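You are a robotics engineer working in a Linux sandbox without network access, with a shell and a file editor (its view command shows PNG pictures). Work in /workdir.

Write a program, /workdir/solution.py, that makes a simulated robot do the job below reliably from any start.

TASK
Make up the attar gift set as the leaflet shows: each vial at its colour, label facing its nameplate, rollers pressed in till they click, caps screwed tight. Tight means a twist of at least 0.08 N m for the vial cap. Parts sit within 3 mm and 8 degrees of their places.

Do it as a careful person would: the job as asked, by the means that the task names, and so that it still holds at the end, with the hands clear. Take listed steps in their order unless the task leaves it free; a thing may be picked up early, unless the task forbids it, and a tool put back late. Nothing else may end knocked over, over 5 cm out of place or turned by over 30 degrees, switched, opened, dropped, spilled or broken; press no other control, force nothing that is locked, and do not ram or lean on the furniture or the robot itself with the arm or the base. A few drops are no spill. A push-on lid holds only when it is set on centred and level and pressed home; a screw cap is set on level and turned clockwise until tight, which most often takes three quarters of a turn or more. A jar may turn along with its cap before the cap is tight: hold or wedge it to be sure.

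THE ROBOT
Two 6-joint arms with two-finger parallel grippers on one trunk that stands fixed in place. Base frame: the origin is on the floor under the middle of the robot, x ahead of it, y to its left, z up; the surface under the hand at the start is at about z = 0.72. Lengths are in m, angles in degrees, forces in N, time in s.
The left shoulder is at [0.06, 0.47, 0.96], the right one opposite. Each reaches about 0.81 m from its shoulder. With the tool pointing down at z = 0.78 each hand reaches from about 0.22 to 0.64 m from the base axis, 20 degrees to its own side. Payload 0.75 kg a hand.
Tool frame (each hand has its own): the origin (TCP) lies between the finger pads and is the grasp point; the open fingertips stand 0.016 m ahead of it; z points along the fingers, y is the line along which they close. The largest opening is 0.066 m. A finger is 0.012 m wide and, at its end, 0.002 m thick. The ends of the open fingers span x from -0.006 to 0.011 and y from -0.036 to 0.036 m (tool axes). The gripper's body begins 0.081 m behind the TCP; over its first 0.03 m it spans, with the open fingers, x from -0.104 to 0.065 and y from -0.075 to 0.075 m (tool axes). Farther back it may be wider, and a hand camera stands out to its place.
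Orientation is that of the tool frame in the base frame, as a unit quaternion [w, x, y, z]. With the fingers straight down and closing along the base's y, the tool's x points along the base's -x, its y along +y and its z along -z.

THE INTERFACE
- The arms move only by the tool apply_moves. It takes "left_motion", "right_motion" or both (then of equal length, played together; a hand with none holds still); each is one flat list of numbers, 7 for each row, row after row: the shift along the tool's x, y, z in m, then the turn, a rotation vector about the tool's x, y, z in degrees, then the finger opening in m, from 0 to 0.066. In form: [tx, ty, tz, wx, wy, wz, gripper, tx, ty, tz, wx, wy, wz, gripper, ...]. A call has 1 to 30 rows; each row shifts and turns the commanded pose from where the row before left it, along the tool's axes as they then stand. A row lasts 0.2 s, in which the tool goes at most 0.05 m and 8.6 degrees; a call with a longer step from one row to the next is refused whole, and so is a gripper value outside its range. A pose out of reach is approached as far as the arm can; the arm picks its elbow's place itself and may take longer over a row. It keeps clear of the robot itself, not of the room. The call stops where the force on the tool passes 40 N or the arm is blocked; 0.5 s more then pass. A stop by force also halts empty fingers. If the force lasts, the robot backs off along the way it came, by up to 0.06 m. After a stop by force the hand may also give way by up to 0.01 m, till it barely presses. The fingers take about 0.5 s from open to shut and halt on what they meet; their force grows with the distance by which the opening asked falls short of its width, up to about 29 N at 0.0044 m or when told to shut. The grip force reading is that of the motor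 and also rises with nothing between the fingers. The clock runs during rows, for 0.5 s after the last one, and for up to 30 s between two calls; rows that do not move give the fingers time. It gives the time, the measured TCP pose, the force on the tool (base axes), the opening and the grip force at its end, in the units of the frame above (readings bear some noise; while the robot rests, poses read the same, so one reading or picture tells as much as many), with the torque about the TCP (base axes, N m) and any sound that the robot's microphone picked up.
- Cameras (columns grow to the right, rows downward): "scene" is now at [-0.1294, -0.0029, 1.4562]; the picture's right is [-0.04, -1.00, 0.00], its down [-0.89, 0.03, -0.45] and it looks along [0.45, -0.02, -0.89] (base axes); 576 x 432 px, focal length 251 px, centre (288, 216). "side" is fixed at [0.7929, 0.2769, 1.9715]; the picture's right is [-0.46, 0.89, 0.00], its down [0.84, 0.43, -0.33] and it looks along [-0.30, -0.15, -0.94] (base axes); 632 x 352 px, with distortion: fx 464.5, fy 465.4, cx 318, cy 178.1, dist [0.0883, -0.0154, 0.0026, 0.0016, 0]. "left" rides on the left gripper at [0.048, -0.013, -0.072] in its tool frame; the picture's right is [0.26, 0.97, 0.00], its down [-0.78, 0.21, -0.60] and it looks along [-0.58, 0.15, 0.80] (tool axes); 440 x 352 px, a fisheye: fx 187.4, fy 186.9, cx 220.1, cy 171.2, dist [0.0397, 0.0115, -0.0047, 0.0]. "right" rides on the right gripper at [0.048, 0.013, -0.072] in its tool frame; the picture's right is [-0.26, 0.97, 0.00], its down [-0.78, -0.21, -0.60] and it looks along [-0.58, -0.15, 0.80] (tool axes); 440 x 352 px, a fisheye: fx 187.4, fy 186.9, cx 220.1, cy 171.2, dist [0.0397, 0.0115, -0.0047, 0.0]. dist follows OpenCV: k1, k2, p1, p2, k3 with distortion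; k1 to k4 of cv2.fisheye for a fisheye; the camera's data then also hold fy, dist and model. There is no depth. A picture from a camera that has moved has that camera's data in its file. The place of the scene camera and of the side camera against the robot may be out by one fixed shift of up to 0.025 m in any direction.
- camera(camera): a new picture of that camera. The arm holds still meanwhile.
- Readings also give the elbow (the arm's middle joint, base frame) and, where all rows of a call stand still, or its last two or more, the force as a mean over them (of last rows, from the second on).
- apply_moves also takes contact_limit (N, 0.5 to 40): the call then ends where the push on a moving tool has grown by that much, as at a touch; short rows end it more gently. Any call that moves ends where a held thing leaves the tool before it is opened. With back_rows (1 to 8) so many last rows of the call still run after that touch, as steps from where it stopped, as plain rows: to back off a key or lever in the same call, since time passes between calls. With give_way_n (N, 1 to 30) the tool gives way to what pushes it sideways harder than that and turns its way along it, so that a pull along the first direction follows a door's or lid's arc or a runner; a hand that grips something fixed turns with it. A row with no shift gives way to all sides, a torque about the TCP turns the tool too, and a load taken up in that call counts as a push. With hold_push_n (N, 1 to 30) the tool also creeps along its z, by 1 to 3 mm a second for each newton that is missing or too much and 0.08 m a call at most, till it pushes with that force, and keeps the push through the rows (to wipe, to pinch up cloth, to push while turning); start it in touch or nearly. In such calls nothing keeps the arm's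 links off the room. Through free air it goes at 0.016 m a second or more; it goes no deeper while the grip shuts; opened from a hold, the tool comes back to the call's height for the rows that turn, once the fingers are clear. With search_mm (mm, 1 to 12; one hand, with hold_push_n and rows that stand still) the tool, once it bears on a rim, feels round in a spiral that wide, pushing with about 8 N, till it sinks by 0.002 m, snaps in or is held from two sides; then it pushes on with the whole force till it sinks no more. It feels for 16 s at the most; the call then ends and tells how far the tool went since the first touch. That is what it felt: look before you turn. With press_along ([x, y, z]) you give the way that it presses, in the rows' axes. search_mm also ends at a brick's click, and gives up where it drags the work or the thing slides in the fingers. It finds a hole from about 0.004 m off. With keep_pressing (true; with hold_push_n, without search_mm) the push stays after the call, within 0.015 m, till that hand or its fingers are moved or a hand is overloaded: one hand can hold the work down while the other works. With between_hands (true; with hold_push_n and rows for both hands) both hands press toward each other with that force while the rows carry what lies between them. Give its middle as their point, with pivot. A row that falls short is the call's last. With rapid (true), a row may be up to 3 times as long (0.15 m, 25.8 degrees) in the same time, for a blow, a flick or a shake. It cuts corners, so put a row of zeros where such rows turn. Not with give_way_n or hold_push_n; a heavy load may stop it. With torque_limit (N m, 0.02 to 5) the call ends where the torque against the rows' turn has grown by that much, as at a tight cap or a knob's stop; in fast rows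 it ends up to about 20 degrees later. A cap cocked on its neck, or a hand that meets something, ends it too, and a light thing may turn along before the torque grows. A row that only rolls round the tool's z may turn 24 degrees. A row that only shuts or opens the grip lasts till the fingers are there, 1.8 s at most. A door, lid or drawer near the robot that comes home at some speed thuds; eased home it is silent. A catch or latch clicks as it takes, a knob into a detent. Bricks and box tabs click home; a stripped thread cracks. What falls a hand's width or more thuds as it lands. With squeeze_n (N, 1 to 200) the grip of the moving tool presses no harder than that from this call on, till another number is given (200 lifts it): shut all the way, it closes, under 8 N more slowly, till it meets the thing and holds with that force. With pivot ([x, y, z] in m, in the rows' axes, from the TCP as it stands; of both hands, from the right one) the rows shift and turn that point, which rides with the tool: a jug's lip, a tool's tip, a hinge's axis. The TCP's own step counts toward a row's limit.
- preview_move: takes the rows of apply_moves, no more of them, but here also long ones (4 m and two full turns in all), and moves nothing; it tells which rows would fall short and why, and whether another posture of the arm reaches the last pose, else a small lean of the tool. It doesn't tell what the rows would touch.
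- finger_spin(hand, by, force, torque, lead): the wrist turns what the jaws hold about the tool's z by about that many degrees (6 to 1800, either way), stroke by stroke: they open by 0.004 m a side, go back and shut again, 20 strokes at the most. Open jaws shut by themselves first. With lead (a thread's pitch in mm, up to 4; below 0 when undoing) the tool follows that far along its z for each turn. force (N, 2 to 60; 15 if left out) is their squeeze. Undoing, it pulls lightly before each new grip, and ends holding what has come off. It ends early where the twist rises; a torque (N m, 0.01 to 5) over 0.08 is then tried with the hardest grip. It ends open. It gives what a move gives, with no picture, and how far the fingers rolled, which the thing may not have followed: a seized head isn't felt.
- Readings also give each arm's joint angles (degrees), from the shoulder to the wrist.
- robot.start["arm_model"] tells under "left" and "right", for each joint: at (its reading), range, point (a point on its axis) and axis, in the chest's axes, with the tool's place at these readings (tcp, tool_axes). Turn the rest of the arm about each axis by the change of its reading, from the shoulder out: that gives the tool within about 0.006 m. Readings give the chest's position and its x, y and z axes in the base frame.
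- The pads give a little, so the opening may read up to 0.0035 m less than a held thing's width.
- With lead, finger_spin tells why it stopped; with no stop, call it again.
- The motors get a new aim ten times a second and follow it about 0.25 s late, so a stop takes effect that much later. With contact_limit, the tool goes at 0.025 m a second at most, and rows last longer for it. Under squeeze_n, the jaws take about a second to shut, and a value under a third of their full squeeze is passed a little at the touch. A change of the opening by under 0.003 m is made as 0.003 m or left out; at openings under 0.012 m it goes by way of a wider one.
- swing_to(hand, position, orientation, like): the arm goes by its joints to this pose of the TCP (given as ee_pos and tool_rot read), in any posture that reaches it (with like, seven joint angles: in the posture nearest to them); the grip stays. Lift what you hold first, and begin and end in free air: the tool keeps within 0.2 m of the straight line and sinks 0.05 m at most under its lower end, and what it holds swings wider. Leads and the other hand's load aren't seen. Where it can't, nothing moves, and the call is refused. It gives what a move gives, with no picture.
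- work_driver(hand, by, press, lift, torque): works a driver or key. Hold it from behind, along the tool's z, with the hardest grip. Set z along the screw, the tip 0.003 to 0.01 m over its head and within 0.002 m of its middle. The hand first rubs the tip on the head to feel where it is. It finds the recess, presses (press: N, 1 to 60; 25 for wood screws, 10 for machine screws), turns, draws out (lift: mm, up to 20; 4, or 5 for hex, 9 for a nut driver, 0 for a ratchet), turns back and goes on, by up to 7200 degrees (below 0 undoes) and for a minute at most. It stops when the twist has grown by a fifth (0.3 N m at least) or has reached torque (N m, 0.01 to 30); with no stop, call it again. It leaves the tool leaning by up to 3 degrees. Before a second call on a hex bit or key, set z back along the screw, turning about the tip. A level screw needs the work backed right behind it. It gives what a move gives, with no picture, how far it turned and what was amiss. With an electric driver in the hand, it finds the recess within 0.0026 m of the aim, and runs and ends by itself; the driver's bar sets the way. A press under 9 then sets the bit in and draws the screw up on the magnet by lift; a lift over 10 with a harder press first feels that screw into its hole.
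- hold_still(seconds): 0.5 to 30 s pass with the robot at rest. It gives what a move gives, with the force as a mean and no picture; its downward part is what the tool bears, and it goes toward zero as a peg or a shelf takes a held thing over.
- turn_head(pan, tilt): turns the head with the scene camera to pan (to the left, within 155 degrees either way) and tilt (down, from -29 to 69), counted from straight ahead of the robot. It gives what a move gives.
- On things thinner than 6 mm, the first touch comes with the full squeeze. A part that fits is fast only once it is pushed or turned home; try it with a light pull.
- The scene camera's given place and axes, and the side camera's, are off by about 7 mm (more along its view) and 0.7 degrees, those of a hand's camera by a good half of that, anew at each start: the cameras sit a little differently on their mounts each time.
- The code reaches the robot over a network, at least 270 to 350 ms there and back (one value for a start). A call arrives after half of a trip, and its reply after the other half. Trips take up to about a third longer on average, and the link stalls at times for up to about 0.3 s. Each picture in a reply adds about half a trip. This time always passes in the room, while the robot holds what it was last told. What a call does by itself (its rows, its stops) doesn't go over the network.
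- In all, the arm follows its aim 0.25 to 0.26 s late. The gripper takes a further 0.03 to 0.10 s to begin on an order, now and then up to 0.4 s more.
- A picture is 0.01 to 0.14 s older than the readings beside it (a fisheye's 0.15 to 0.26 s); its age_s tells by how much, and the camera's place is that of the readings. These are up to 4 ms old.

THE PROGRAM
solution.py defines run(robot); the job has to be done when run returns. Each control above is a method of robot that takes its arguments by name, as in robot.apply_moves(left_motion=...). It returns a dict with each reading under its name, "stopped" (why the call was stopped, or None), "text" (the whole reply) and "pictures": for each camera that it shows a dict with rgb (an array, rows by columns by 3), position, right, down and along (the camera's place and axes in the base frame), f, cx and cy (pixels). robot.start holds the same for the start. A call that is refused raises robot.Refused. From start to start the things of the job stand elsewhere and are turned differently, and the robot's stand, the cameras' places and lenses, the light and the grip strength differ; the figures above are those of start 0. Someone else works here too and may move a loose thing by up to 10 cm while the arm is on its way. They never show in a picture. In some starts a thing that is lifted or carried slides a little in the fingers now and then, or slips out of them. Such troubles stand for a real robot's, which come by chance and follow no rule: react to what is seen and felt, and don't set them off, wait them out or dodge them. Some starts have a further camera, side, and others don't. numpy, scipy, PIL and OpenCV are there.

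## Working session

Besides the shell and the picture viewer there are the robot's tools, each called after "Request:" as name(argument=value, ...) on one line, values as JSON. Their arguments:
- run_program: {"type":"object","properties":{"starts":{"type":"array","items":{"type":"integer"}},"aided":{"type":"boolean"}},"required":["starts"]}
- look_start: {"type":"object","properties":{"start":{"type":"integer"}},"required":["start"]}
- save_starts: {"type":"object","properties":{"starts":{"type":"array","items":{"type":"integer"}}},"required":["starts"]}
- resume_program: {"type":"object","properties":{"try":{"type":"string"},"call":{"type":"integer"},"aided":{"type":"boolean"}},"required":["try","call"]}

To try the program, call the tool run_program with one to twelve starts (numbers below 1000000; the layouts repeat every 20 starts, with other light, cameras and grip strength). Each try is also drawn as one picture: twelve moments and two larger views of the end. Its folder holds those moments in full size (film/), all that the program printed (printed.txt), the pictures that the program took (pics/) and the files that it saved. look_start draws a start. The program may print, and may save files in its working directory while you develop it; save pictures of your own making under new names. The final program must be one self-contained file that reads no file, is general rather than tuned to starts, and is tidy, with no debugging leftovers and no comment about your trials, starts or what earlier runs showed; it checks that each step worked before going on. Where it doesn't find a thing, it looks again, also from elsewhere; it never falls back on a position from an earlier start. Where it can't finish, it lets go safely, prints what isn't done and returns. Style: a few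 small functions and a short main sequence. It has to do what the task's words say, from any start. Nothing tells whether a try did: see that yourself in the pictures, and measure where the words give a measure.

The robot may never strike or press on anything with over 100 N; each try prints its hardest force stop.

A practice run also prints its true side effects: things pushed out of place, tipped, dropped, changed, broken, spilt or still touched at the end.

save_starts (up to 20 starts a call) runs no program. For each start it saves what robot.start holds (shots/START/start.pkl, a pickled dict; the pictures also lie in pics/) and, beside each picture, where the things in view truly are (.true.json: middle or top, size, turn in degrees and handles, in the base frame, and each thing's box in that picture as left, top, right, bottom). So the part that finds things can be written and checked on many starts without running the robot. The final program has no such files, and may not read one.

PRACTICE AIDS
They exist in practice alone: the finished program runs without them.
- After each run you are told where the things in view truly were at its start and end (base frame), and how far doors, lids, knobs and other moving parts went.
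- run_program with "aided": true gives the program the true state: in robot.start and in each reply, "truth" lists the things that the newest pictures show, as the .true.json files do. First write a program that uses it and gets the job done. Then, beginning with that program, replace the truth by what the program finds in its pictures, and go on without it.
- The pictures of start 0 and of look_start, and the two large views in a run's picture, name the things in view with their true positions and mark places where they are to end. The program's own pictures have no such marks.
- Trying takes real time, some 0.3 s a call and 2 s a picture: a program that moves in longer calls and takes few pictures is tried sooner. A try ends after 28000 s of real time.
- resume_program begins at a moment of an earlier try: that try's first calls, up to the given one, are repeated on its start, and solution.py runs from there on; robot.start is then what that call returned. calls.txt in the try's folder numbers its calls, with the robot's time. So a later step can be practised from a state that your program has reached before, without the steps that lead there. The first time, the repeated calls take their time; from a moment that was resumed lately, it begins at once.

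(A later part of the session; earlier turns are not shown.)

```bash
cd /workdir; cat src/d_things.py src/e_moves.py src/f_bench.py
```

```text
# ---------------------------------------------------------------- the loose parts
@dataclass(eq=False)
class Kind:
    """A part's model, with the origin at its bottom and z toward its top.

    rests are the ways it can lie on a level; twins are the poses in which its outline is the same.
    A mark, which is seen from the side that mark_side points to, tells the twins apart.
    """
    name: str
    pieces: list
    radius: float
    length: float
    rests: dict
    twins: list
    mark_side: np.ndarray = None

    @property
    def hull(self):
        return np.vstack([corners[::3] for corners, _, _ in self.pieces] + [lathe((self.radius / MM, 0))[::6]])


def lying(radius, middle, tilt=0.0):
    return pose((0, 0, radius), rot_y((90 - tilt) * DEG)) @ pose((0, 0, -middle))


def vial_kind(name, colour):
    core = np.vstack([box((-9.5, 9.5), (-8.7, 8.7), (6.5, 43.5)), box((-8.7, 8.7), (-9.5, 9.5), (6.5, 43.5))])
    pieces = [(core, 1 - np.array(colour), True), (lathe((7.3, 50), (7.3, 60)), DARKER, True)]
    return Kind(name, pieces, 0.012, 0.060, {"upright": pose(), "lying": lying(0.012, 0.025)},
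                [level_pose(0, 0, k * np.pi / 2) for k in range(4)], np.array([0, -1, 0]))


DARKER = -np.ones(3)
VIALS = [vial_kind("rose", (1, 0.1, 0.11)), vial_kind("jasmine", (1, 0.8, 0.1)), vial_kind("khus", (0.2, 1, 0.4))]
BALL = lathe((4.7, 16.3), (4.26, 18.3), (3, 19.9), (1.2, 20.85))
ROLLER = Kind("roller", [(lathe((4.1, 0), (4.9, 8)), DARKER, True), (lathe((7.1, 8), (7.1, 17)), DARKER, True),
                         (BALL, ANY, True)], 0.007, 0.021,
              {"lying": lying(0.007, 0.010), "tipped": lying(0.00725, 0.010, 19), "upright": pose()}, [pose()])
CAP = Kind("cap", [(lathe((11.2, 0), (11.2, 27), (10.05, 30)), np.array([-0.3, 0, 1]), True)], 0.0112, 0.030,
           {"lying": lying(0.0112, 0.015), "upright": pose()}, [pose(), pose((0, 0, 0.030), rot_y(np.pi))], -UP)


STAND_POINTS = lattice((-88, 88), (-36, 36), (-24, -24), 12)
STAND_KIND = Kind("stand", [(STAND_POINTS, ANY, True)], 0, 0, {}, [])
ROLLER_TOP = [(lathe((7.2, 17)), DARKER, False), (BALL, -DARKER, False)]
CAP_TOP = [(lathe((10.05, 30)), ANY, False)]
NECK = [(lathe((7.3, 0)), DARKER, False), (lathe((5.2, 0)), -DARKER, False)]


@dataclass(eq=False)
class Part:
    kind: Kind
    pose: np.ndarray
    score: float = 1.0

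    @property
    def middle(self):
        return apply(self.pose, (0, 0, self.kind.length / 2))


def fit_resting(pictures, kind, rest, start, yaw_sigma=20):
    """Fits a part that rests on a level; start is a level pose under it."""
    pieces = [(apply(rest, corners), step, solid) for corners, step, solid in kind.pieces]
    fit = fit_outline(pictures, pieces, start, (4, 4, 0.6, 0.1, 0.1, yaw_sigma), (5, 3, 2, 2, 2))
    return Part(kind, fit.pose @ rest, fit.score)


def fit_anyhow(pictures, kind, spot, level=TABLE):
    """Fits of a part in all the ways it may rest near a spot, the best first."""
    parts = []
    for name, rest in kind.rests.items():
        span = (90 if kind in VIALS else 1) if name == "upright" else (180 if kind is CAP else 360)
        parts += [fit_resting(pictures, kind, rest, level_pose(*spot[:2], yaw * DEG, level)) for yaw in range(0, span, 30)]
    return sorted(parts, key=lambda part: -part.score)


def alike(a, b):
    """Whether two fits of a part mean the same pose, but for its twins."""
    axes = slice(0, 3) if a.kind in VIALS else slice(2, 3)
    return any(((a.pose @ twin)[:3, axes] * b.pose[:3, axes]).sum(0).min() > 0.88 for twin in a.kind.twins)


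def mark_seen(picture, kind, T):
    """From 1, where a picture shows the label's print or the cap's mouth where the pose T has it, to -1; 0 out of view."""
    if kind is ROLLER:
        return 0.0
    patch = apply(T, lathe((2, 0), (4.5, 0)) if kind is CAP else lattice((-7, 7), (-12, -12), (21, 42), 0.5))
    sight = picture.eye - patch.mean(0)
    facing = unit(sight) @ T[:3, :3] @ kind.mark_side
    if facing < 0.34 or np.linalg.norm(sight) > 0.23 or picture.sample(picture.free, patch).min() < 0.99:
        return 0.0
    light = picture.sample(picture.light, patch)
    if kind is CAP:
        return np.clip((0.25 - np.median(light[:, 0])) / 0.15, -1, 1)
    face = np.log(np.maximum(light.mean(1), 0) + 0.02).reshape(29, -1)
    lines = cv2.GaussianBlur(face, (0, 0), 1, sigmaY=2.5) - cv2.GaussianBlur(face, (0, 0), 4, sigmaY=2.5)
    return np.clip(2 * np.log(np.median(abs(lines)) / (0.053 * facing) + 0.01), -1, 1)
# ---------------------------------------------------------------- keeping clear of things
# Slices of one finger: z, the x range and the y range, in mm.
FINGER = np.vstack([lattice((x0, x1), (y0, y1), (z, z), 7) for z, x0, x1, y0, y1 in (
    (16, -3, 8, 0, 2), (12, -4, 9, 0, 3), (6, -5, 10, 0, 5.5), (0, -7, 12, 1, 8), (-8, -11, 14, 1, 12),
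    (-18, -15, 16, 2, 16), (-30, -20, 19, 4, 22), (-42, -25, 24, 5, 25), (-54, -27, 38, 5, 27), (-68, -27, 42, 5, 28))])
PALM = np.vstack([lattice((-30, 40), (-75, 75), (-81, -111), 30), lattice((-104, 65), (-35, 35), (-81, -141), 35),
                  lattice((-35, 35), (-35, 35), (-170, -230), 35), lattice((40, 65), (-30, 30), (-68, -68), 30)])


def finger_points(opening):
    finger = FINGER + [0, opening / 2, 0]
    return np.vstack([finger, finger * [1, -1, 1]])


def block(T, x, y, z, rounding=0):
    """An obstacle: a box whose ranges are given in mm in the frame T."""
    ranges = np.array([x, y, z]) * MM
    return inverse(T @ pose(ranges.mean(1))), (ranges[:, 1] - ranges[:, 0]) / 2 - rounding * MM, rounding * MM


def clearance(points, blocks):
    """The least distance from the points to the obstacles; below zero within one."""
    least = np.inf
    for into, half, rounding in blocks:
        beyond = abs(apply(into, points)) - half
        distance = np.linalg.norm(np.maximum(beyond, 0), axis=-1) + np.minimum(beyond.max(-1), 0) - rounding
        least = np.minimum(least, distance.min(-1))
    return least


def slab(height):
    return block(pose((0, 0, TABLE)), (-999, 1999), (-1999, 1999), (-999, height))


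def leaflet_block(x, yaw=0.0, y=(-999, 999)):
    return block(level_pose(x, 0, yaw, TABLE) @ pose(rotation=rot_y(25 * DEG)), (0, 300), y, (-99, 310))


PLATFORM = block(pose((0, 0, TABLE)), (-999, 190), (-999, 999), (-99, 115))
UNEXPLORED = (slab(95), PLATFORM, leaflet_block(0.62))


def body_points(hand, q):
    elbow, wrist, _, tool = chain(hand, q)
    return np.vstack([apply(tool, PALM), np.linspace(wrist, elbow, 8) - 0.035 * UP])


def arm_points(arm, q):
    carried = finger_points(max(arm.opening, arm.gap))
    if arm.part:
        carried = np.vstack([carried, apply(arm.held, arm.part.kind.hull)])
    return np.vstack([body_points(arm.hand, q), apply(forward(arm.hand, q), carried)])


def travel(arm, target, blocks=UNEXPLORED):
    """Goes by the joints to a pose in free air, rising on the way as far as needed."""
    start, goal = arm.joints, arm.solve(target)

    def room(a, b):
        count = int(abs(b - a).max() / (5 * DEG)) + 3
        return clearance(np.vstack([arm_points(arm, q) for q in np.linspace(a, b, count)]), blocks)

    needed = min(room(start, start), room(goal, goal), 0.016) - 0.003
    for rise in np.array([0, 2.5, 5, 8, 12, 17, 23, 32]) * DEG:
        path = [start, start - [0, rise, 0, 0, 0, 0], goal - [0, rise, 0, 0, 0, 0], goal]
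        if room(path[1], path[2]) > needed:
            break
    if not arm.follow(path[1:] if rise else [goal]):
        raise Trouble("the arm was stopped on its way")


def viewpoint(arm, target, distance, rotation, aside=0.18):
    """The tool pose with that orientation whose camera sees the target clear of the fingers."""
    eye = np.array([0.048, -0.013 if arm.hand == "left" else 0.013, -0.072])
    return pose(target - rotation @ (eye + distance * unit(np.array([-aside, 0, 1]))), rotation)


def viewpoints(arm, target, distances):
    """All reachable poses for looking at a target from above, with their joint angles."""
    outward, found = heading(target - SHOULDER[arm.hand]), []
    for distance, aside, turn, lean, roll in itertools.product(
            distances, (0.15, 0.4), range(-160, 181, 20), range(0, 61, 15), range(6)):
        rotation = leaning(target, outward + turn * DEG, lean * DEG)[:3, :3] @ rot_z(roll * np.pi / 3)
        if (rotation @ unit(np.array([-aside, 0, 1])))[2] < -0.6 and (lean or 0 <= turn < 60):
            T = viewpoint(arm, target, distance, rotation, aside)
            found.append((T, reachable(arm.hand, T)))
    return [(T, q) for T, q in found if q is not None]


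def look_at(arm, target, distances, blocks, dislike):
    """A picture of a target from the clear viewpoint whose line of sight is disliked least."""
    def cost(option):
        T, q = option
        return dislike(unit(apply(T, arm.mount[:3, 3]) - target)) + 0.15 * np.linalg.norm((q - now) * [1, 1, 1, 1, 1, 0.4])

    now = arm.joints
    for T, q in sorted(viewpoints(arm, target, distances), key=cost):
        if clearance(arm_points(arm, q), blocks) > 0.015:
            travel(arm, T, blocks)
            return arm.look()
    raise Trouble("there is no place to look from")


def park(arm):
    place = leaning(SHOULDER[arm.hand] + [0.34, 0, 0.02], 0, 0)
    if np.linalg.norm(arm.tool[:3, 3] - place[:3, 3]) > 0.03:
        travel(arm, place)


# ---------------------------------------------------------------- calibration
def find_stand(arm):
    """Looks for the stand from above, from several places if need be."""
    for x, y, turn in ((0.46, 0, 0), (0.40, 0.08, 20), (0.50, 0, -15), (0.36, -0.05, 0)):
        middle = np.array([x, y, STAND_TOP])
        rotation = leaning(middle, heading(middle - SHOULDER[arm.hand]) + turn * DEG, 25 * DEG)[:3, :3]
        travel(arm, viewpoint(arm, middle, 0.27, rotation))
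        fit = search_stand(arm.look(), middle, 0.18, np.arange(0, 360, 4) * DEG)
        if fit.score > 0.6 and fit.count > 80:
            return level_pose(*fit.pose[:2, 3], heading(fit.pose[:, 0]), STAND_TOP)
    raise Trouble("the stand was not found")


def varied(options, count):
    """So many viewpoints whose postures differ most, in an order that is short to travel."""
    features = np.array([np.r_[2 * q[:5], np.cos(q[5]), np.sin(q[5])] for _, q in options])
    chosen = [int(np.argmin(np.linalg.norm(features - features.mean(0), axis=1)))]
    while len(chosen) < count:
        chosen.append(int(np.argmax(np.linalg.norm(features[:, None] - features[chosen], axis=2).min(1))))
    return [options[i][0] for i in sorted(chosen, key=lambda i: options[i][1][5])]


def calibrate(arms):
    """Learns where each hand truly is from many looks at the stand; returns the stand's pose."""
    for _ in range(3):
        views = []
        for arm in arms[::-1]:
            park(arm)
        for count, arm in enumerate(arms, 1):
            stand = find_stand(arm)
            options = [(T, q) for T, q in viewpoints(arm, stand[:3, 3], (0.19, 0.22))
                       if clearance(arm_points(arm, q), UNEXPLORED) > 0.025]
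            for T in varied(options, 9):
                travel(arm, T)
                views.append(View(arm, arm.readings, arm.look()))
                views[-1].take(search_stand(views[-1].picture, stand[:3, 3], 0.045,
                                            heading(stand[:, 0]) + np.arange(-10, 11, 2) * DEG))
                if any(view.stand is not None for view in views):
                    stand = adjust(arms[:count], views, stand)
            park(arm)
        for view in views:
            view.take(fit_outline([view.picture], STAND, stand, (3, 3, 3, 2, 2, 2), (4, 3, 2, 2)))
        stand = adjust(arms, views, stand)
        if all(sum(view.error < 4 for view in views if view.arm is arm) >= 7 for arm in arms):
            return stand, views
    raise Trouble("the hand cameras could not be calibrated")
# ---------------------------------------------------------------- what is where on the table
CELL = 0.002
MAP = np.moveaxis(np.mgrid[0.19:0.72:CELL, -0.46:0.52:CELL, TABLE + 0.01:1:1][..., 0], 0, -1)
RING = lathe((8, 0), (8, 10))[::6]
VIAL_FOOT, NECK_TOP = -0.016, 0.044
EMPTY, SEATED, ROLLER_SET, CLICKED, CAP_SET, TIGHT = range(6)


def table_map(pictures, height):
    """The colours so high above the table, as most pictures agree on them; black where none shows it."""
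    layers, points = [], MAP + (height - 0.01) * UP
    for picture in pictures:
        sight, at = points - picture.eye, picture.pixels(points)
        distance = np.linalg.norm(sight, axis=2)
        shown = (lookup(picture.free, at) > 0.99) & (distance < 0.45) & (sight[..., 2] < -0.53 * distance)
        layers.append(np.ma.array(lookup(picture.light, at), mask=np.dstack([~shown] * 3)))
    return np.ma.median(np.ma.array(layers), 0).filled(0).astype(np.float32)


def broad(mask, size):
    """The areas of a mask that are at least so many cells across, small holes aside."""
    closed = cv2.morphologyEx(mask.astype(np.uint8), cv2.MORPH_CLOSE, np.ones((3, 3)))
    return cv2.morphologyEx(closed, cv2.MORPH_OPEN, np.ones((size, size)))


def find_leaflet(colours):
    """The leaflet as an obstacle, from the line of its white foot."""
    white = broad(colours[..., 0] > 1.45, 7) * (MAP[..., 0] > 0.58)
    _, label, stats, _ = cv2.connectedComponentsWithStats(white)
    if len(stats) < 2 or stats[1:, cv2.CC_STAT_WIDTH].max() < 60:
        return leaflet_block(0.66)
    white = label == 1 + stats[1:, cv2.CC_STAT_WIDTH].argmax()
    columns = np.flatnonzero(white.any(0))
    x, y = MAP[white.argmax(0)[columns], columns, :2].T
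    slope, foot = theilslopes(x, y, method="joint")[:2]
    return leaflet_block(foot - 0.005, -np.arctan(slope), (y[-1] / MM - 460, y[0] / MM + 460))


def find_front(colours):
    """The x of the table's front edge."""
    rows = np.median(colours[:70, (MAP[0, :, 1] > -0.05) & (MAP[0, :, 1] < 0.35)], 1)
    return MAP[1 + np.argmax(np.diff(cv2.blur(rows[:, 2] / (rows[:, 0] + 0.1), (1, 3))[:, 0])), 0, 0]


def find_clutter(odd):
    """Broad flat things, such as the rack, as obstacles."""
    blocks = []
    for contour in cv2.findContours(broad(odd, 15), cv2.RETR_EXTERNAL, cv2.CHAIN_APPROX_SIMPLE)[0]:
        centre, size, angle = cv2.minAreaRect(contour[:, 0, ::-1].astype(np.float32))
        half = np.array(size) * CELL / MM / 2 - 1.5
        if half.max() > 35:
            T = level_pose(*(MAP[0, 0, :2] + np.array(centre) * CELL), angle * DEG, TABLE)
            blocks.append(block(T, (-half[0], half[0]), (-half[1], half[1]), (0, 13)))
    return blocks


def likeness(colours, kind):
    """How much each cell of the map looks like the middle of such a part, from 0 to 1."""
    red, green, blue = np.moveaxis(colours + 0.005, -1, 0)
    if kind is ROLLER:
        around = cv2.morphologyEx(blue, cv2.MORPH_OPEN, np.ones((13, 13)))
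        return cv2.GaussianBlur(np.clip(blue - np.maximum(around, 0.75), 0, 0.6) / 0.6, (0, 0), 1.5)
    like = {"cap": (blue < 0.17 * red) & (green > 0.25 * red) & (red > 0.35), "khus": green > 1.2 * red,
            "rose": (green < 0.42 * red) & (blue > 0.65 * green) & (red > 0.2),
            "jasmine": (blue < 0.45 * green) & (green > 0.45 * red) & (red > 0.3)}[kind.name].astype(np.float32)
    return 1.3 * (cv2.GaussianBlur(like, (0, 0), 3) - cv2.blur(like, (31, 31)))


def best_pictures(pictures, spot, count):
    """The nearest pictures that show a spot from above."""
    shown = [p for p in pictures if p.sample(p.free, spot + RING).min() > 0.99 and unit(spot - p.eye)[2] < -0.5]
    return sorted(shown, key=lambda p: np.linalg.norm(p.eye - spot))[:count]


def find_parts(pictures, colours, where):
    """The parts that the map suggests and the pictures bear out, the surest first."""
    parts, kept, higher = [], [], table_map(pictures, 0.033)
    for kind in VIALS + [CAP, ROLLER]:
        like = (likeness(colours, kind) + likeness(higher if kind in VIALS else colours, kind)) / 2 * where
        peaks = (like > 0.2) & (like >= cv2.dilate(like, np.ones((9, 9))))
        for spot in MAP[peaks][np.argsort(-like[peaks])][:8]:
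            near = best_pictures(pictures, spot, 3)
            parts += fit_anyhow(near, kind, spot)[:1] if near else []
    for part in sorted(parts, key=lambda part: (part.kind is ROLLER) - part.score):
        apart = all(np.linalg.norm((part.middle - other.middle)[:2]) > 0.016 for other in kept)
        if apart and part.score > (0.65 if part.kind is CAP else 0.38):
            kept.append(part)
    return kept


def part_block(part):
    r, length = part.kind.radius / MM + 1, part.kind.length / MM
    return block(part.pose, (-r, r), (-r, r), (-1, length + 1), 0 if part.kind in VIALS else 4)


class Bench:
    """The arms, and where the stand, the loose parts and the obstacles were last seen."""

    def __init__(self, robot):
        self.arms = [Arm(robot, "left"), Arm(robot, "right")]
        self.stand, self.parts, self.room, self.front = None, [], list(UNEXPLORED), 0.2
        self.stage = {vial: EMPTY for vial in VIALS}

    def use(self, arm):
        """Gets the other arm out of the way."""
        for other in self.arms:
            if other is not arm:
                park(other)
        return arm

    def nearest(self, point):
        return min(self.arms, key=lambda arm: np.linalg.norm(point - SHOULDER[arm.hand]))

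    def loose(self, kind):
        parts = [part for part in self.parts if part.kind is kind]
        if not parts:
            raise Trouble(f"no loose {kind.name} is in sight")
        return max(parts, key=lambda part: part.score)

    def pocket(self, vial, height=0.0):
        return self.stand @ pose((POCKET_X[vial.name] * MM, 0, height))

    def blocks(self, *without):
        """The obstacles on the table, without the given parts or vials in the stand."""
        blocks = self.room + [part_block(part) for part in self.parts if part not in without]
        for vial, stage in self.stage.items():
            if stage != EMPTY and vial not in without:
                blocks += [block(self.pocket(vial), (-13, 13), (-13, 13), (0, 32)),
                           block(self.pocket(vial), (-12, 12), (-12, 12), (20, (45, 59, 72)[stage // 2]), 6)]
        return blocks + ([] if self in without else [block(self.stand, (-88, 88), (-36, 36), (-24, 0))])

    def survey(self):
        """Looks the whole table over with both hand cameras."""
        pictures = []
        for arm in self.arms:
            self.use(arm)
            for x, y in ((0.32, 0.36), (0.55, 0.36), (0.55, 0.2), (0.55, 0.04), (0.32, 0.04), (0.32, 0.2)):
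                target = np.array([x, y if arm.hand == "left" else -0.85 * y, TABLE])
                pictures.append(look_at(arm, target, (0.25,), UNEXPLORED, lambda sight: -3 * sight[2]))
        self.read_table(pictures)

    def read_table(self, pictures):
        def beside(blocks, margin):
            return clearance(MAP[..., None, :], blocks) > margin

        colours = table_map(pictures, 0.01)
        self.front, self.room, self.parts = find_front(colours), [PLATFORM, find_leaflet(colours)], []
        table = (MAP[..., 0] > self.front) & beside(self.blocks(), 0.005)
        self.room += find_clutter(table & ((colours.min(2) < 0.6 * colours.max(2)) | (colours.min(2) > 1.5)))
        self.parts = find_parts(pictures, colours, table & beside(self.room, 0.001) & (MAP[..., 1] > -0.41))

    def inspect(self, part):
        """Looks at a part from close by until its pose is sure; returns the pictures."""
        arm, pictures = self.use(self.nearest(part.middle)), []
        arm.opening, wanted = OPEN, UP
        for _ in range(7):
            def dislike(sight):
                again = max([sight @ unit(p.eye - part.middle) for p in pictures], default=0)
                return 8 * max(again - 0.85, 0) - 2 * min(sight @ wanted, 0.65 + 0.3 * wanted[2])

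            pictures.append(look_at(arm, part.middle, (0.135, 0.165, 0.2), self.blocks() + [slab(0)], dislike))
            if len(pictures) < 2:
                continue
            best, *others = fit_anyhow(pictures, part.kind, part.middle)
            if best.score < (0.35 if len(pictures) < 4 else 0.5):
                break
            part.pose, part.score = best.pose, best.score
            marks = [sum(mark_seen(p, part.kind, best.pose @ twin) for p in pictures) for twin in part.kind.twins]
            order = np.argsort(marks)[::-1]
            part.pose, wanted = best.pose @ part.kind.twins[order[0]], UP
            if len(order) > 1 and marks[order[0]] - marks[order[1]] < 0.8:
                sides = [(best.pose @ part.kind.twins[k])[:3, :3] @ part.kind.mark_side for k in order[:2]]
                wanted = min(sides, key=lambda side: max(side @ unit(p.eye - part.middle) for p in pictures) - side[2])
            elif part.kind is ROLLER and max(abs(unit(p.eye - part.middle) @ best.pose[:3, 1]) for p in pictures) < 0.5 and len(pictures) < 5:
                wanted = best.pose[:3, 1] * np.sign(best.pose[:3, 1] @ (SHOULDER[arm.hand] - part.middle))
            elif best.score > max([0.45] + [other.score + 0.12 for other in others if not alike(best, other)]):
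                return pictures
        self.parts.remove(part)
        raise Trouble(f"the {part.kind.name} is not where it was seen")
```

```bash
cd /workdir; cat src/g_plan.py src/h_hands.py src/i_steps.py
```

```text
# ---------------------------------------------------------------- choosing grasps and places
HOVER = 0.045 * UP


@dataclass(eq=False)
class Grasp:
    """The tool's pose in a thing's frame, the thing's width between the pads and the opening to come with."""
    pose: np.ndarray
    width: float
    opening: float
    dislike: float


def grasps(point, width, depth, pitches, best_pitch=0, arounds=(0,), rolls=(0, 180), dislike=0.0):
    """Grasps that have a point so deep behind the fingertips; all in mm and degrees."""
    return [Grasp(pose(np.array(point) * MM, rot_z(around * DEG) @ rot_y(np.pi - pitch * DEG) @ rot_z(roll * DEG))
                  @ pose((-2.5 * MM, 0, (depth - 16) * MM)), width * MM, (width + room) * MM,
                  dislike + min(((pitch - best_pitch) / 30) ** 2, 3) + (16 - room) / 2)
            for around in arounds for pitch in pitches for roll in rolls for room in (16, 9)]


GRASPS = {vial: grasps((0, 0, 38), 24, 8, (0, 10, 20, 30, 42, 55, 70, 90), arounds=(0, 90, 180, 270)) for vial in VIALS}
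GRASPS[ROLLER] = (grasps((0, 0, 12.5), 14, 3.8, (45, 55, 65, 75, 90, 105, 120), 65)
                  + grasps((0, 0, 10.5), 21, 3.8, (90,), 90, rolls=(90, 270), dislike=5))
GRASPS[CAP] = (grasps((0, 0, 20), 22.4, 7, (0, 30, 45, 60, 75, 90, 105, 120), 45)
               + grasps((0, 0, 15), 30, 8.5, (90,), 90, rolls=(90, 270), dislike=6))
LEANS = (-24, -16, -8, 0, 8, 16, 24)
STAND_GRASPS = ([grasp for x in (-28, 28) for grasp in grasps((x, 0, -4), 30.5, 7, LEANS, arounds=(90,))]
                + [grasp for x in (-56, 0, 56) for y in (-24.3, 24.3)
                   for grasp in grasps((x, y, -4), 23.3, 7, LEANS, dislike=3 + abs(x) / 10)])


def beyond(excess, scale):
    return (np.maximum(excess, 0) / scale) ** 2


def strain(arm, T, opening, blocks):
    """How awkward it is to come down to a tool pose; infinite where it cannot be done."""
    q = reachable(arm.hand, T) if abs(T[2, 1]) < 0.1 and T[2, 2] < -0.2 else None
    if q is None or reachable(arm.hand, shifted(T, HOVER)) is None:
        return np.inf
    fingers = clearance(apply(T, finger_points(opening)), blocks)
    body = clearance(body_points(arm.hand, q), blocks + [slab(0)])
    if fingers < 0.002 or body < 0.008:
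        return np.inf
    return (beyond(60 - q[2] / DEG, 15) + beyond(28 - q[4] / DEG, 10) + (q[3] / DEG / 130) ** 2
            + beyond(abs(q[5]) / DEG - 140, 15) + beyond(0.009 - fingers, 0.004) + beyond(0.025 - body, 0.012))


def stances(kind, T):
    """The poses that are all the same to a round part."""
    return [T] if kind in VIALS else [T @ level_pose(0, 0, turn * DEG) for turn in range(0, 360, 15)]


def easiest(arm, poses, grasp, blocks):
    """The least strain of holding a thing in one of some poses, and that pose."""
    return min(((strain(arm, T @ grasp.pose, grasp.opening, blocks), T) for T in poses), key=lambda pair: pair[0])


def holds(bench, kind, T, blocks):
    """The cost and the thing's pose for each arm and grasp that can hold a part at T."""
    found = {(arm, grasp): easiest(arm, stances(kind, T), grasp, blocks) for arm in bench.arms for grasp in GRASPS[kind]}
    return {way: (cost + way[1].dislike / 2, T) for way, (cost, T) in found.items() if cost < np.inf}


def free_spots(bench, blocks):
    spots = np.mgrid[0.27:0.46:0.06, -0.3:0.36:0.06, TABLE + 0.01:1:1].reshape(3, -1).T
    return spots[(spots[:, 0] > bench.front + 0.045) & (clearance(spots[:, None], blocks) > 0.04)]


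def resting_poses(kind, spot, fallen):
    """The poses in which a part may be put down at a spot."""
    rests = [kind.rests["lying"] @ twin for twin in (kind.twins if kind in VIALS and fallen else [pose()] * (kind not in VIALS))]
    rests += [kind.rests["upright"]] * (kind is not ROLLER)
    return [level_pose(*spot[:2], yaw * DEG, TABLE) @ rest for rest in rests for yaw in range(0, 360, 30)]


@dataclass
class Carry:
    cost: float
    arm: Arm = None
    grasp: Grasp = None
    start: np.ndarray = None
    end: np.ndarray = None
    final: bool = False


def cheapest(ways, T, blocks, limit):
    """Of the given holds, the one that costs least if it has to hold the part at T as well."""
    best = limit, None
    for (arm, grasp), (cost, _) in sorted(ways.items(), key=lambda item: item[1][0]):
        if cost < best[0]:
            cost += grasp.dislike / 2 + strain(arm, T @ grasp.pose, grasp.opening, blocks)
            best = (cost, (arm, grasp)) if cost < best[0] else best
    return best


def plan_carry(bench, part, goal, goal_blocks):
    """The next carry of a part: to its goal if that is easy, else to a place where it can be grasped anew."""
    blocks, best = bench.blocks(part), Carry(100)
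    places = {way: hold for way, hold in holds(bench, part.kind, goal, goal_blocks).items()
              if part.kind in VIALS or way[1].pose[2, 0] > -0.01}
    for around, skew in itertools.product((blocks, bench.room[:2]), np.array([0, 18, -18, 32, -32]) * DEG):
        picks = holds(bench, part.kind, turned(part.pose, part.middle, skew * UP), around)
        if picks:
            break
    for way in picks:
        if not skew and way in places and picks[way][0] + places[way][0] < best.cost:
            best = Carry(picks[way][0] + places[way][0], *way, picks[way][1], places[way][1], True)
    for spot in free_spots(bench, blocks):
        detour = 3 + 2 * np.linalg.norm(spot - goal[:3, 3]) + 2 * np.linalg.norm(spot - part.middle)
        for T in resting_poses(part.kind, spot, part.pose[2, 2] < 0.5):
            first, way = cheapest(picks, T, blocks, best.cost - detour)
            second, onward = cheapest(places, T, blocks, best.cost - detour - first)
            if way and onward:
                best = Carry(detour + first + second, *way, picks[way][1], T)
    if best.arm is None:
        raise Trouble(f"the {part.kind.name} cannot be brought to its place")
    return best


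def stand_dislike(bench, T, blocks):
    """How badly a pose of the stand suits both arms' work at its pockets."""
    pockets = apply(T, [(x * MM, 0, 0) for x in POCKET_X.values()])
    left, right = (np.linalg.norm((pockets - SHOULDER[hand])[:, :2], axis=1) for hand in ("left", "right"))
    reach = beyond(np.minimum(left, right).max() - 0.545, 0.012) + beyond(right - 0.57, 0.04).sum() + beyond(left - 0.6, 0.06).sum()
    points = apply(T, STAND_POINTS)
    return reach + beyond(0.03 - clearance(points, blocks), 0.01) + beyond(bench.front + 0.025 - points[:, 0].min(), 0.008)


def plan_stand(bench):
    """A carry that brings the stand where the arms can work on it, or None if it is best left where it is."""
    blocks, now = bench.blocks(bench), bench.stand
    picks = {(arm, grasp): grasp.dislike + strain(arm, now @ grasp.pose, grasp.opening, blocks)
             for arm in bench.arms for grasp in STAND_GRASPS}
    picks = sorted([(cost, way) for way, cost in picks.items() if cost < np.inf], key=lambda pick: pick[0])
    goals = [level_pose(x, y, heading(now[:, 0]) + turn * DEG, STAND_TOP) for x in np.arange(0.28, 0.47, 0.015)
             for y in np.arange(-0.15, 0.16, 0.015) for turn in range(-90, 91, 15)]
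    goals = [(stand_dislike(bench, T, blocks) + np.linalg.norm(to_vector(inverse(now) @ T) * [8, 8, 0, 0, 0, 1]), T)
             for T in goals if clearance(apply(T, STAND_POINTS), blocks) > 0.008]
    best = Carry(stand_dislike(bench, now, blocks) - 2)
    for dislike, T in sorted(goals, key=lambda goal: goal[0])[:400]:
        for cost, (arm, grasp) in picks:
            if dislike + cost < best.cost:
                total = dislike + cost + strain(arm, T @ grasp.pose, grasp.opening, blocks)
                best = Carry(total, arm, grasp, now, T, True) if total < best.cost else best
    return best if best.arm else None
# ---------------------------------------------------------------- taking, carrying and setting down
PADS = np.array([0.0025, 0, 0.01])
SQUEEZE = 25


def move(arm, T, stride=0.012, touching=False):
    if not arm.line(T, stride, touching):
        raise Trouble("the hand was stopped or lost what it held")


def come_above(bench, arm, T):
    travel(bench.use(arm), shifted(T, HOVER), bench.blocks() + [slab(0)])


def lower(arm, T):
    """Comes down to a pose where it may touch something, lining up just above it."""
    move(arm, shifted(T, 0.004 * UP))
    arm.settle(shifted(T, 0.004 * UP), PADS, level=0.8 * MM, height=0.8 * MM, tries=8)
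    move(arm, T, touching=True)


def take(arm, part, T, grasp):
    """Takes a part whose pose is T from the hand's place above it, and lifts it."""
    lower(arm, T @ grasp.pose)
    arm.grip(0, SQUEEZE)
    if abs(arm.gap - grasp.width) > 0.004:
        let_go(arm)
        raise Trouble(f"the fingers missed the {part.kind.name}")
    along_pads = to_vector(inverse(arm.tool @ pose(PADS)) @ T @ grasp.pose @ pose(PADS)) * [1, 0, 1, 0, 1, 0]
    arm.part, arm.held = part, pose(PADS) @ from_vector(along_pads) @ inverse(grasp.pose @ pose(PADS))
    move(arm, shifted(arm.tool, 0.8 * HOVER))


def let_go(arm):
    """Eases the grip, so that a part can settle between the fingers, then opens and rises."""
    width = arm.gap
    for room in (0.004, 0.013):
        arm.grip(min(width + room, OPEN))
    arm.part = None
    arm.line(shifted(arm.tool, HOVER))


def set_down(bench, arm, T, blocks):
    tool = T @ inverse(arm.held)
    travel(arm, shifted(tool, 0.8 * HOVER), blocks + [slab(0)])
    lower(arm, shifted(tool, -0.5 * MM * UP))
    let_go(arm)


def find_in_hand(arm, picture, pieces, sigma, least):
    """Renews the held part's pose against the tool from the hand's picture."""
    pieces = [(apply(arm.held, corners) - PADS, step, solid) for corners, step, solid in pieces]
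    fit = fit_outline([picture], pieces, arm.tool @ pose(PADS), sigma)
    if fit.score < least:
        raise Trouble(f"the {arm.part.kind.name} has shifted in the fingers")
    arm.held = inverse(arm.tool) @ fit.pose @ pose(-PADS) @ arm.held


def pick_up(bench, part, carry):
    """Looks once more from above the part, and takes it."""
    arm, grasp = carry.arm, carry.grasp
    arm.opening = grasp.opening
    come_above(bench, arm, carry.start @ grasp.pose)
    base = pose((*part.middle[:2], TABLE))
    again = fit_resting([arm.look()], part.kind, inverse(base) @ part.pose, base, 4)
    if again.score < 0.25:
        raise Trouble(f"the {part.kind.name} has been moved")
    bench.parts.remove(part)
    take(arm, part, again.pose @ inverse(part.pose) @ carry.start, grasp)


def fetch(bench, kind, vial, height):
    """Takes a loose part so that it can go to a height over the vial's pocket, setting it down on the way if need be.

    Returns the arm and the part's pose at that goal, turned to suit the grasp.
    """
    part = bench.loose(kind)
    for _ in range(4):
        bench.inspect(part)
        carry = plan_carry(bench, part, bench.pocket(vial, height), bench.blocks(part, vial))
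        pick_up(bench, part, carry)
        if carry.final:
            return carry.arm, carry.end
        set_down(bench, carry.arm, carry.end, bench.blocks())
        part.pose = carry.end
        bench.parts.append(part)
    raise Trouble(f"the {kind.name} could not be grasped the right way")


def tilt_in(arm, rim, edge, tilt, slide, depths):
    """Brings the held part into an opening edge first; returns whether it got in.

    rim is the part's pose with its bottom level with the opening. The edge, a point of that bottom, is
    dipped to the first depth, slid against the wall and led down along it; then the part comes upright.
    """
    pivot, tip, (dip, led, full) = apply(rim, edge), apply(arm.held, edge), np.array(depths) * MM
    out = unit(pivot - rim[:3, 3])
    tilted = turned(rim, pivot, np.cross(UP, out) * tilt * DEG) @ inverse(arm.held)

    def depth():
        return pivot[2] - apply(arm.tool, tip)[2]

    def go(T, aside, down):
        there = apply(arm.tool, tip) + aside * MM * out - down * UP
        move(arm, shifted(T, there - apply(T, tip)), 0.004, touching=True)

    start = shifted(tilted, 0.004 * UP - 0.003 * out)
    move(arm, start)
    arm.settle(start, tip, level=0.6 * MM, tries=10)
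    go(tilted, 0, dip - depth())
    for _ in range(2):
        go(tilted, slide, 0.001)
        go(tilted, 0, led - depth())
        if depth() > 0.7 * led:
            go(rim @ inverse(arm.held), 0, full - depth())
            break
    return depth() > 0.68 * full


def slip_over(arm, rim):
    """Lowers the held cap over the roller, whose ball guides it; returns whether it got down."""
    for height in (0.0155, 0.009, 0.004, -0.001):
        T = shifted(rim, height * UP) @ inverse(arm.held)
        move(arm, T, 0.006, touching=height < 0.015)
        if height > 0.015:
            arm.settle(T, arm.held[:3, 3], level=0.5 * MM, tries=10)
    return (arm.tool @ arm.held)[2, 3] - rim[2, 3] < 0.004
# ---------------------------------------------------------------- the steps of the job
STROKE, TWIST, BEARING, PITCH = 150 * DEG, 0.09, 7, 0.002
ROLLER_LOOSE, ROLLER_HOME, CAP_LOOSE = NECK_TOP - 0.007, NECK_TOP - 0.008, NECK_TOP - 0.007


def fit_stand(bench, arm, picture, least=0.5):
    """Renews the stand's pose from a near picture."""
    hiding = [apply(bench.pocket(vial), box((-13, 13), (-13, 13), (0, 45))) for vial in VIALS if bench.stage[vial]]
    hiding += [apply(arm.tool @ arm.held, 1.15 * arm.part.kind.hull)] if arm.part else []
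    fit = fit_outline([picture], STAND, bench.stand, (4, 4, 0.5, 0.3, 0.3, 3), (7, 5, 3, 2, 2), hiding)
    if fit.score < least or fit.count < 40:
        raise Trouble("the stand is not where it was seen")
    bench.stand = level_pose(*fit.pose[:2, 3], heading(fit.pose[:, 0]), STAND_TOP)


def look_at_stand(bench, arm):
    picture = look_at(bench.use(arm), bench.stand[:3, 3], (0.17, 0.2, 0.24), bench.blocks() + [slab(0)], lambda sight: -2 * sight[2])
    fit_stand(bench, arm, picture)


def place_stand(bench):
    """Brings the stand to where the hands reach straight down to its pockets."""
    carry = plan_stand(bench)
    if carry:
        arm, grasp = carry.arm, carry.grasp
        look_at_stand(bench, arm)
        arm.opening = min(grasp.opening, grasp.width + 0.013)
        come_above(bench, arm, bench.stand @ grasp.pose)
        fit_stand(bench, arm, arm.look())
        take(arm, Part(STAND_KIND, bench.stand), bench.stand, grasp)
        bench.stand = carry.end
        set_down(bench, arm, carry.end, bench.blocks(bench))
        look_at_stand(bench, arm)


def seat_vial(bench, vial):
    arm, _ = fetch(bench, vial, vial, -0.003)
    find_in_hand(arm, arm.look(), vial.pieces, (0.5, 0.3, 0.15, 0.7, 3, 0.7), 0.4)
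    for _ in range(4):
        travel(arm, bench.pocket(vial, 0.022) @ inverse(arm.held), bench.blocks() + [slab(0)])
        picture = arm.look()
        fit_stand(bench, arm, picture, 0.4)
        find_in_hand(arm, picture, vial.pieces, (0.3, 0.1, 0.1, 0.3, 1, 0.3), 0.3)
        corner = np.sign(apply(inverse(bench.pocket(vial)), SHOULDER[arm.hand])) * [0.012, 0.012, 0]
        if tilt_in(arm, bench.pocket(vial), corner, 11, 7, (4.5, 11, 17.5)):
            return let_go(arm)
        move(arm, shifted(arm.tool, 0.025 * UP))
    raise Trouble(f"the {vial.name} vial does not go into its pocket")


def find_on_axis(picture, pieces, T, spread):
    """Finds an upright round thing at T's height, within some mm of T; returns its pose and the fit's score."""
    starts = [shifted(T, np.array([x, y, 0]) * spread * MM) for x in (0, -1, 1) for y in (0, -1, 1)]
    fits = [fit_outline([picture], pieces, start, (spread, spread, 0.2, 0.1, 0.1, 0.1), (4, 3, 2, 2)) for start in starts]
    fit = max(fits, key=lambda fit: fit.score - 0.03 * np.linalg.norm((fit.pose - T)[:2, 3]) / MM)
    return shifted(T, (fit.pose - T)[:3, 3] * [1, 1, 0]), fit.score


def sight_neck(bench, arm, vial, goal):
    """Stops short of the neck with the held part and finds both in one picture; returns the part's pose on the rim."""
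    kind, tool = arm.part.kind, goal @ inverse(arm.held)
    ahead = unit((tool[:3, 2] + 0.1 * tool[:3, 0]) * [1, 1, 0])
    travel(arm, shifted(tool, 0.028 * UP - (3 * kind.radius + 0.024) * ahead), bench.blocks() + [slab(0)])
    picture = arm.look()
    fit_stand(bench, arm, picture, 0.3)
    top, pieces, height = (ROLLER_TOP, NECK, NECK_TOP) if kind is ROLLER else (CAP_TOP, ROLLER_TOP, ROLLER_HOME)
    find_in_hand(arm, picture, top, (0.8, 0.4, 0.3, 0.3, 1.2, 0.3), 0.5)
    neck, score = find_on_axis(picture, pieces, bench.pocket(vial, height), 0.6)
    neck = neck if score > 0.5 else bench.pocket(vial)
    rim = pose((*neck[:2, 3], STAND_TOP + NECK_TOP), goal[:3, :3])
    move(arm, shifted(rim, 0.022 * UP) @ inverse(arm.held))
    return rim, ahead


def set_roller(bench, vial):
    arm, goal = fetch(bench, ROLLER, vial, NECK_TOP - 0.004)
    for _ in range(4):
        rim, ahead = sight_neck(bench, arm, vial, goal)
        if tilt_in(arm, rim, 0.0041 * ahead @ rim[:3, :3], 20, 4, (2.5, 5, 6)):
            return let_go(arm)
        move(arm, shifted(arm.tool, 0.025 * UP))
    raise Trouble(f"the roller does not find the {vial.name} vial's neck")


def set_cap(bench, vial):
    arm, goal = fetch(bench, CAP, vial, NECK_TOP - 0.004)
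    for _ in range(4):
        if slip_over(arm, sight_neck(bench, arm, vial, goal)[0]):
            return let_go(arm)
        move(arm, shifted(arm.tool, 0.025 * UP))
    raise Trouble(f"the cap does not go over the {vial.name} vial's roller")


def come_upright(bench, vial, height, opening, rolls):
    """Brings the better arm straight above the vial; returns it and its pose with the fingertips so high over the rim."""
    above, options = leaning(bench.pocket(vial, NECK_TOP + height + 0.016)[:3, 3], 0, 0), []
    for arm, roll in itertools.product(bench.arms, rolls):
        q = solve_joints(arm.hand, above)
        if q is not None:
            T = forward(arm.hand, np.r_[q[:5], roll * DEG])
            options.append((strain(arm, T, opening, bench.blocks(vial)), arm, T))
    cost, arm, T = min(options, key=lambda option: option[0], default=(np.inf, None, None))
    if cost == np.inf:
        raise Trouble(f"the {vial.name} vial is out of reach")
    arm.opening = opening
    come_above(bench, arm, T)
    return arm, T


def over(T, thing, x=0.0):
    """The tool pose T shifted on its level, so that an upright thing lies at that x of the tool."""
    return shifted(T, (thing[:3, 3] - apply(T, (x, 0, 0))) * [1, 1, 0])


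def right_up(bench, vial):
    """Stands up what leans on the neck, by nearly closing the fingers round it from several sides."""
    for roll in (-45, 45, -45):
        arm, T = come_upright(bench, vial, 0.003, 0.05, [roll])
        lower(arm, over(T, bench.pocket(vial), PADS[0]))
        for opening in (0.024, 0.017, 0.05):
            arm.grip(opening, 5)
        move(arm, shifted(T, HOVER))


def press_roller(bench, vial):
    for righted in (False, True):
        arm, T = come_upright(bench, vial, 0.0135, 0.004, (0, -45, 45, -90, 90))
        picture = arm.look()
        fit_stand(bench, arm, picture, 0.3)
        roller, score = find_on_axis(picture, ROLLER_TOP, bench.pocket(vial, ROLLER_LOOSE), 1.5)
        if score > 0.55:
            break
        if righted:
            bench.stage[vial] = SEATED
            raise Trouble(f"no roller stands in the {vial.name} vial")
        right_up(bench, vial)
    lower(arm, over(T, roller, PADS[0]))
    arm.sounds = ""
    for _ in range(10):
        if not arm.push(5) or "snap" in arm.sounds or arm.reply[arm.hand + "_contact_force"][2] > 35:
            break
    arm.line(shifted(T, HOVER))
    if "snap" not in arm.sounds:
        raise Trouble(f"the roller did not click into the {vial.name} vial")


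def turn_cap(bench, arm, vial):
    """One clockwise stroke, bearing down so that the stand does not turn along; returns how far the cap went."""
    arm.grip(0)
    if abs(arm.gap - 2 * CAP.radius) > 0.003:
        let_go(arm)
        bench.stage[vial] = CLICKED
        raise Trouble(f"no cap stands on the {vial.name} vial")
    move(arm, shifted(arm.tool, -0.002 * UP), touching=True)
    arm.push(BEARING)
    angle = arm.twist(STROKE, TWIST)
    arm.relax()
    arm.grip(0.036)
    return angle


def screw_cap(bench, vial):
    """Screws the cap down until the twist stops two strokes in a row at the same place."""
    arm, T = come_upright(bench, vial, 0.004, 0.036, [-STROKE / 2 / DEG])
    strokes = []
    for _ in range(12):
        picture, sunk = arm.look(), min(sum(strokes) / (2 * np.pi) * PITCH, 0.005)
        fit_stand(bench, arm, picture, 0.25)
        cap, score = find_on_axis(picture, CAP_TOP, bench.pocket(vial, CAP_LOOSE - sunk), 1.5)
        T = over(T, cap if score > 0.55 else bench.pocket(vial), 0.7 * MM)
        move(arm, T)
        arm.settle(T, PADS, level=0.7 * MM, tries=6)
        strokes.append(turn_cap(bench, arm, vial))
        if len(strokes) > 1 and strokes[-2] < STROKE - 4 * DEG and strokes[-1] < 45 * DEG:
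            return move(arm, shifted(arm.tool, HOVER))
        move(arm, T)
    raise Trouble(f"the {vial.name} vial's cap does not get tight")


def free_hands(bench):
    """Lifts the hands and puts what they still hold on the table."""
    for arm in bench.arms:
        if not arm.part and arm.opening < arm.gap - 0.002:
            arm.relax()
            let_go(arm)
        if arm.tool[2, 3] < TABLE + 0.11:
            arm.line(shifted(arm.tool, 0.03 * UP))
        if arm.part and arm.gap > 0.006:
            ways = {(arm, Grasp(inverse(arm.held), arm.gap, arm.gap + 0.013, 0)): (0, None)}
            places = [(cheapest(ways, T, bench.blocks(), 100)[0] + 5 * np.linalg.norm(spot - arm.tool[:3, 3]), T)
                      for spot in free_spots(bench, bench.blocks()) for T in resting_poses(arm.part.kind, spot, False)]
            set_down(bench, arm, min(places, key=lambda place: place[0])[1], bench.blocks())
        arm.part = None


def look_around(bench):
    for arm in bench.arms:
        arm.opening = OPEN
    bench.stand = find_stand(bench.use(bench.arms[0]))
    look_at_stand(bench, bench.arms[0])
    bench.survey()


def next_step(bench):
    """Does what comes next: the vials first, then the rollers, then the caps."""
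    vial = min(VIALS, key=lambda vial: (bench.stage[vial] + 1) // 2)
    if not any(bench.stage.values()):
        place_stand(bench)
    (seat_vial, set_roller, press_roller, set_cap, screw_cap)[bench.stage[vial]](bench, vial)
    bench.stage[vial] += 1
```

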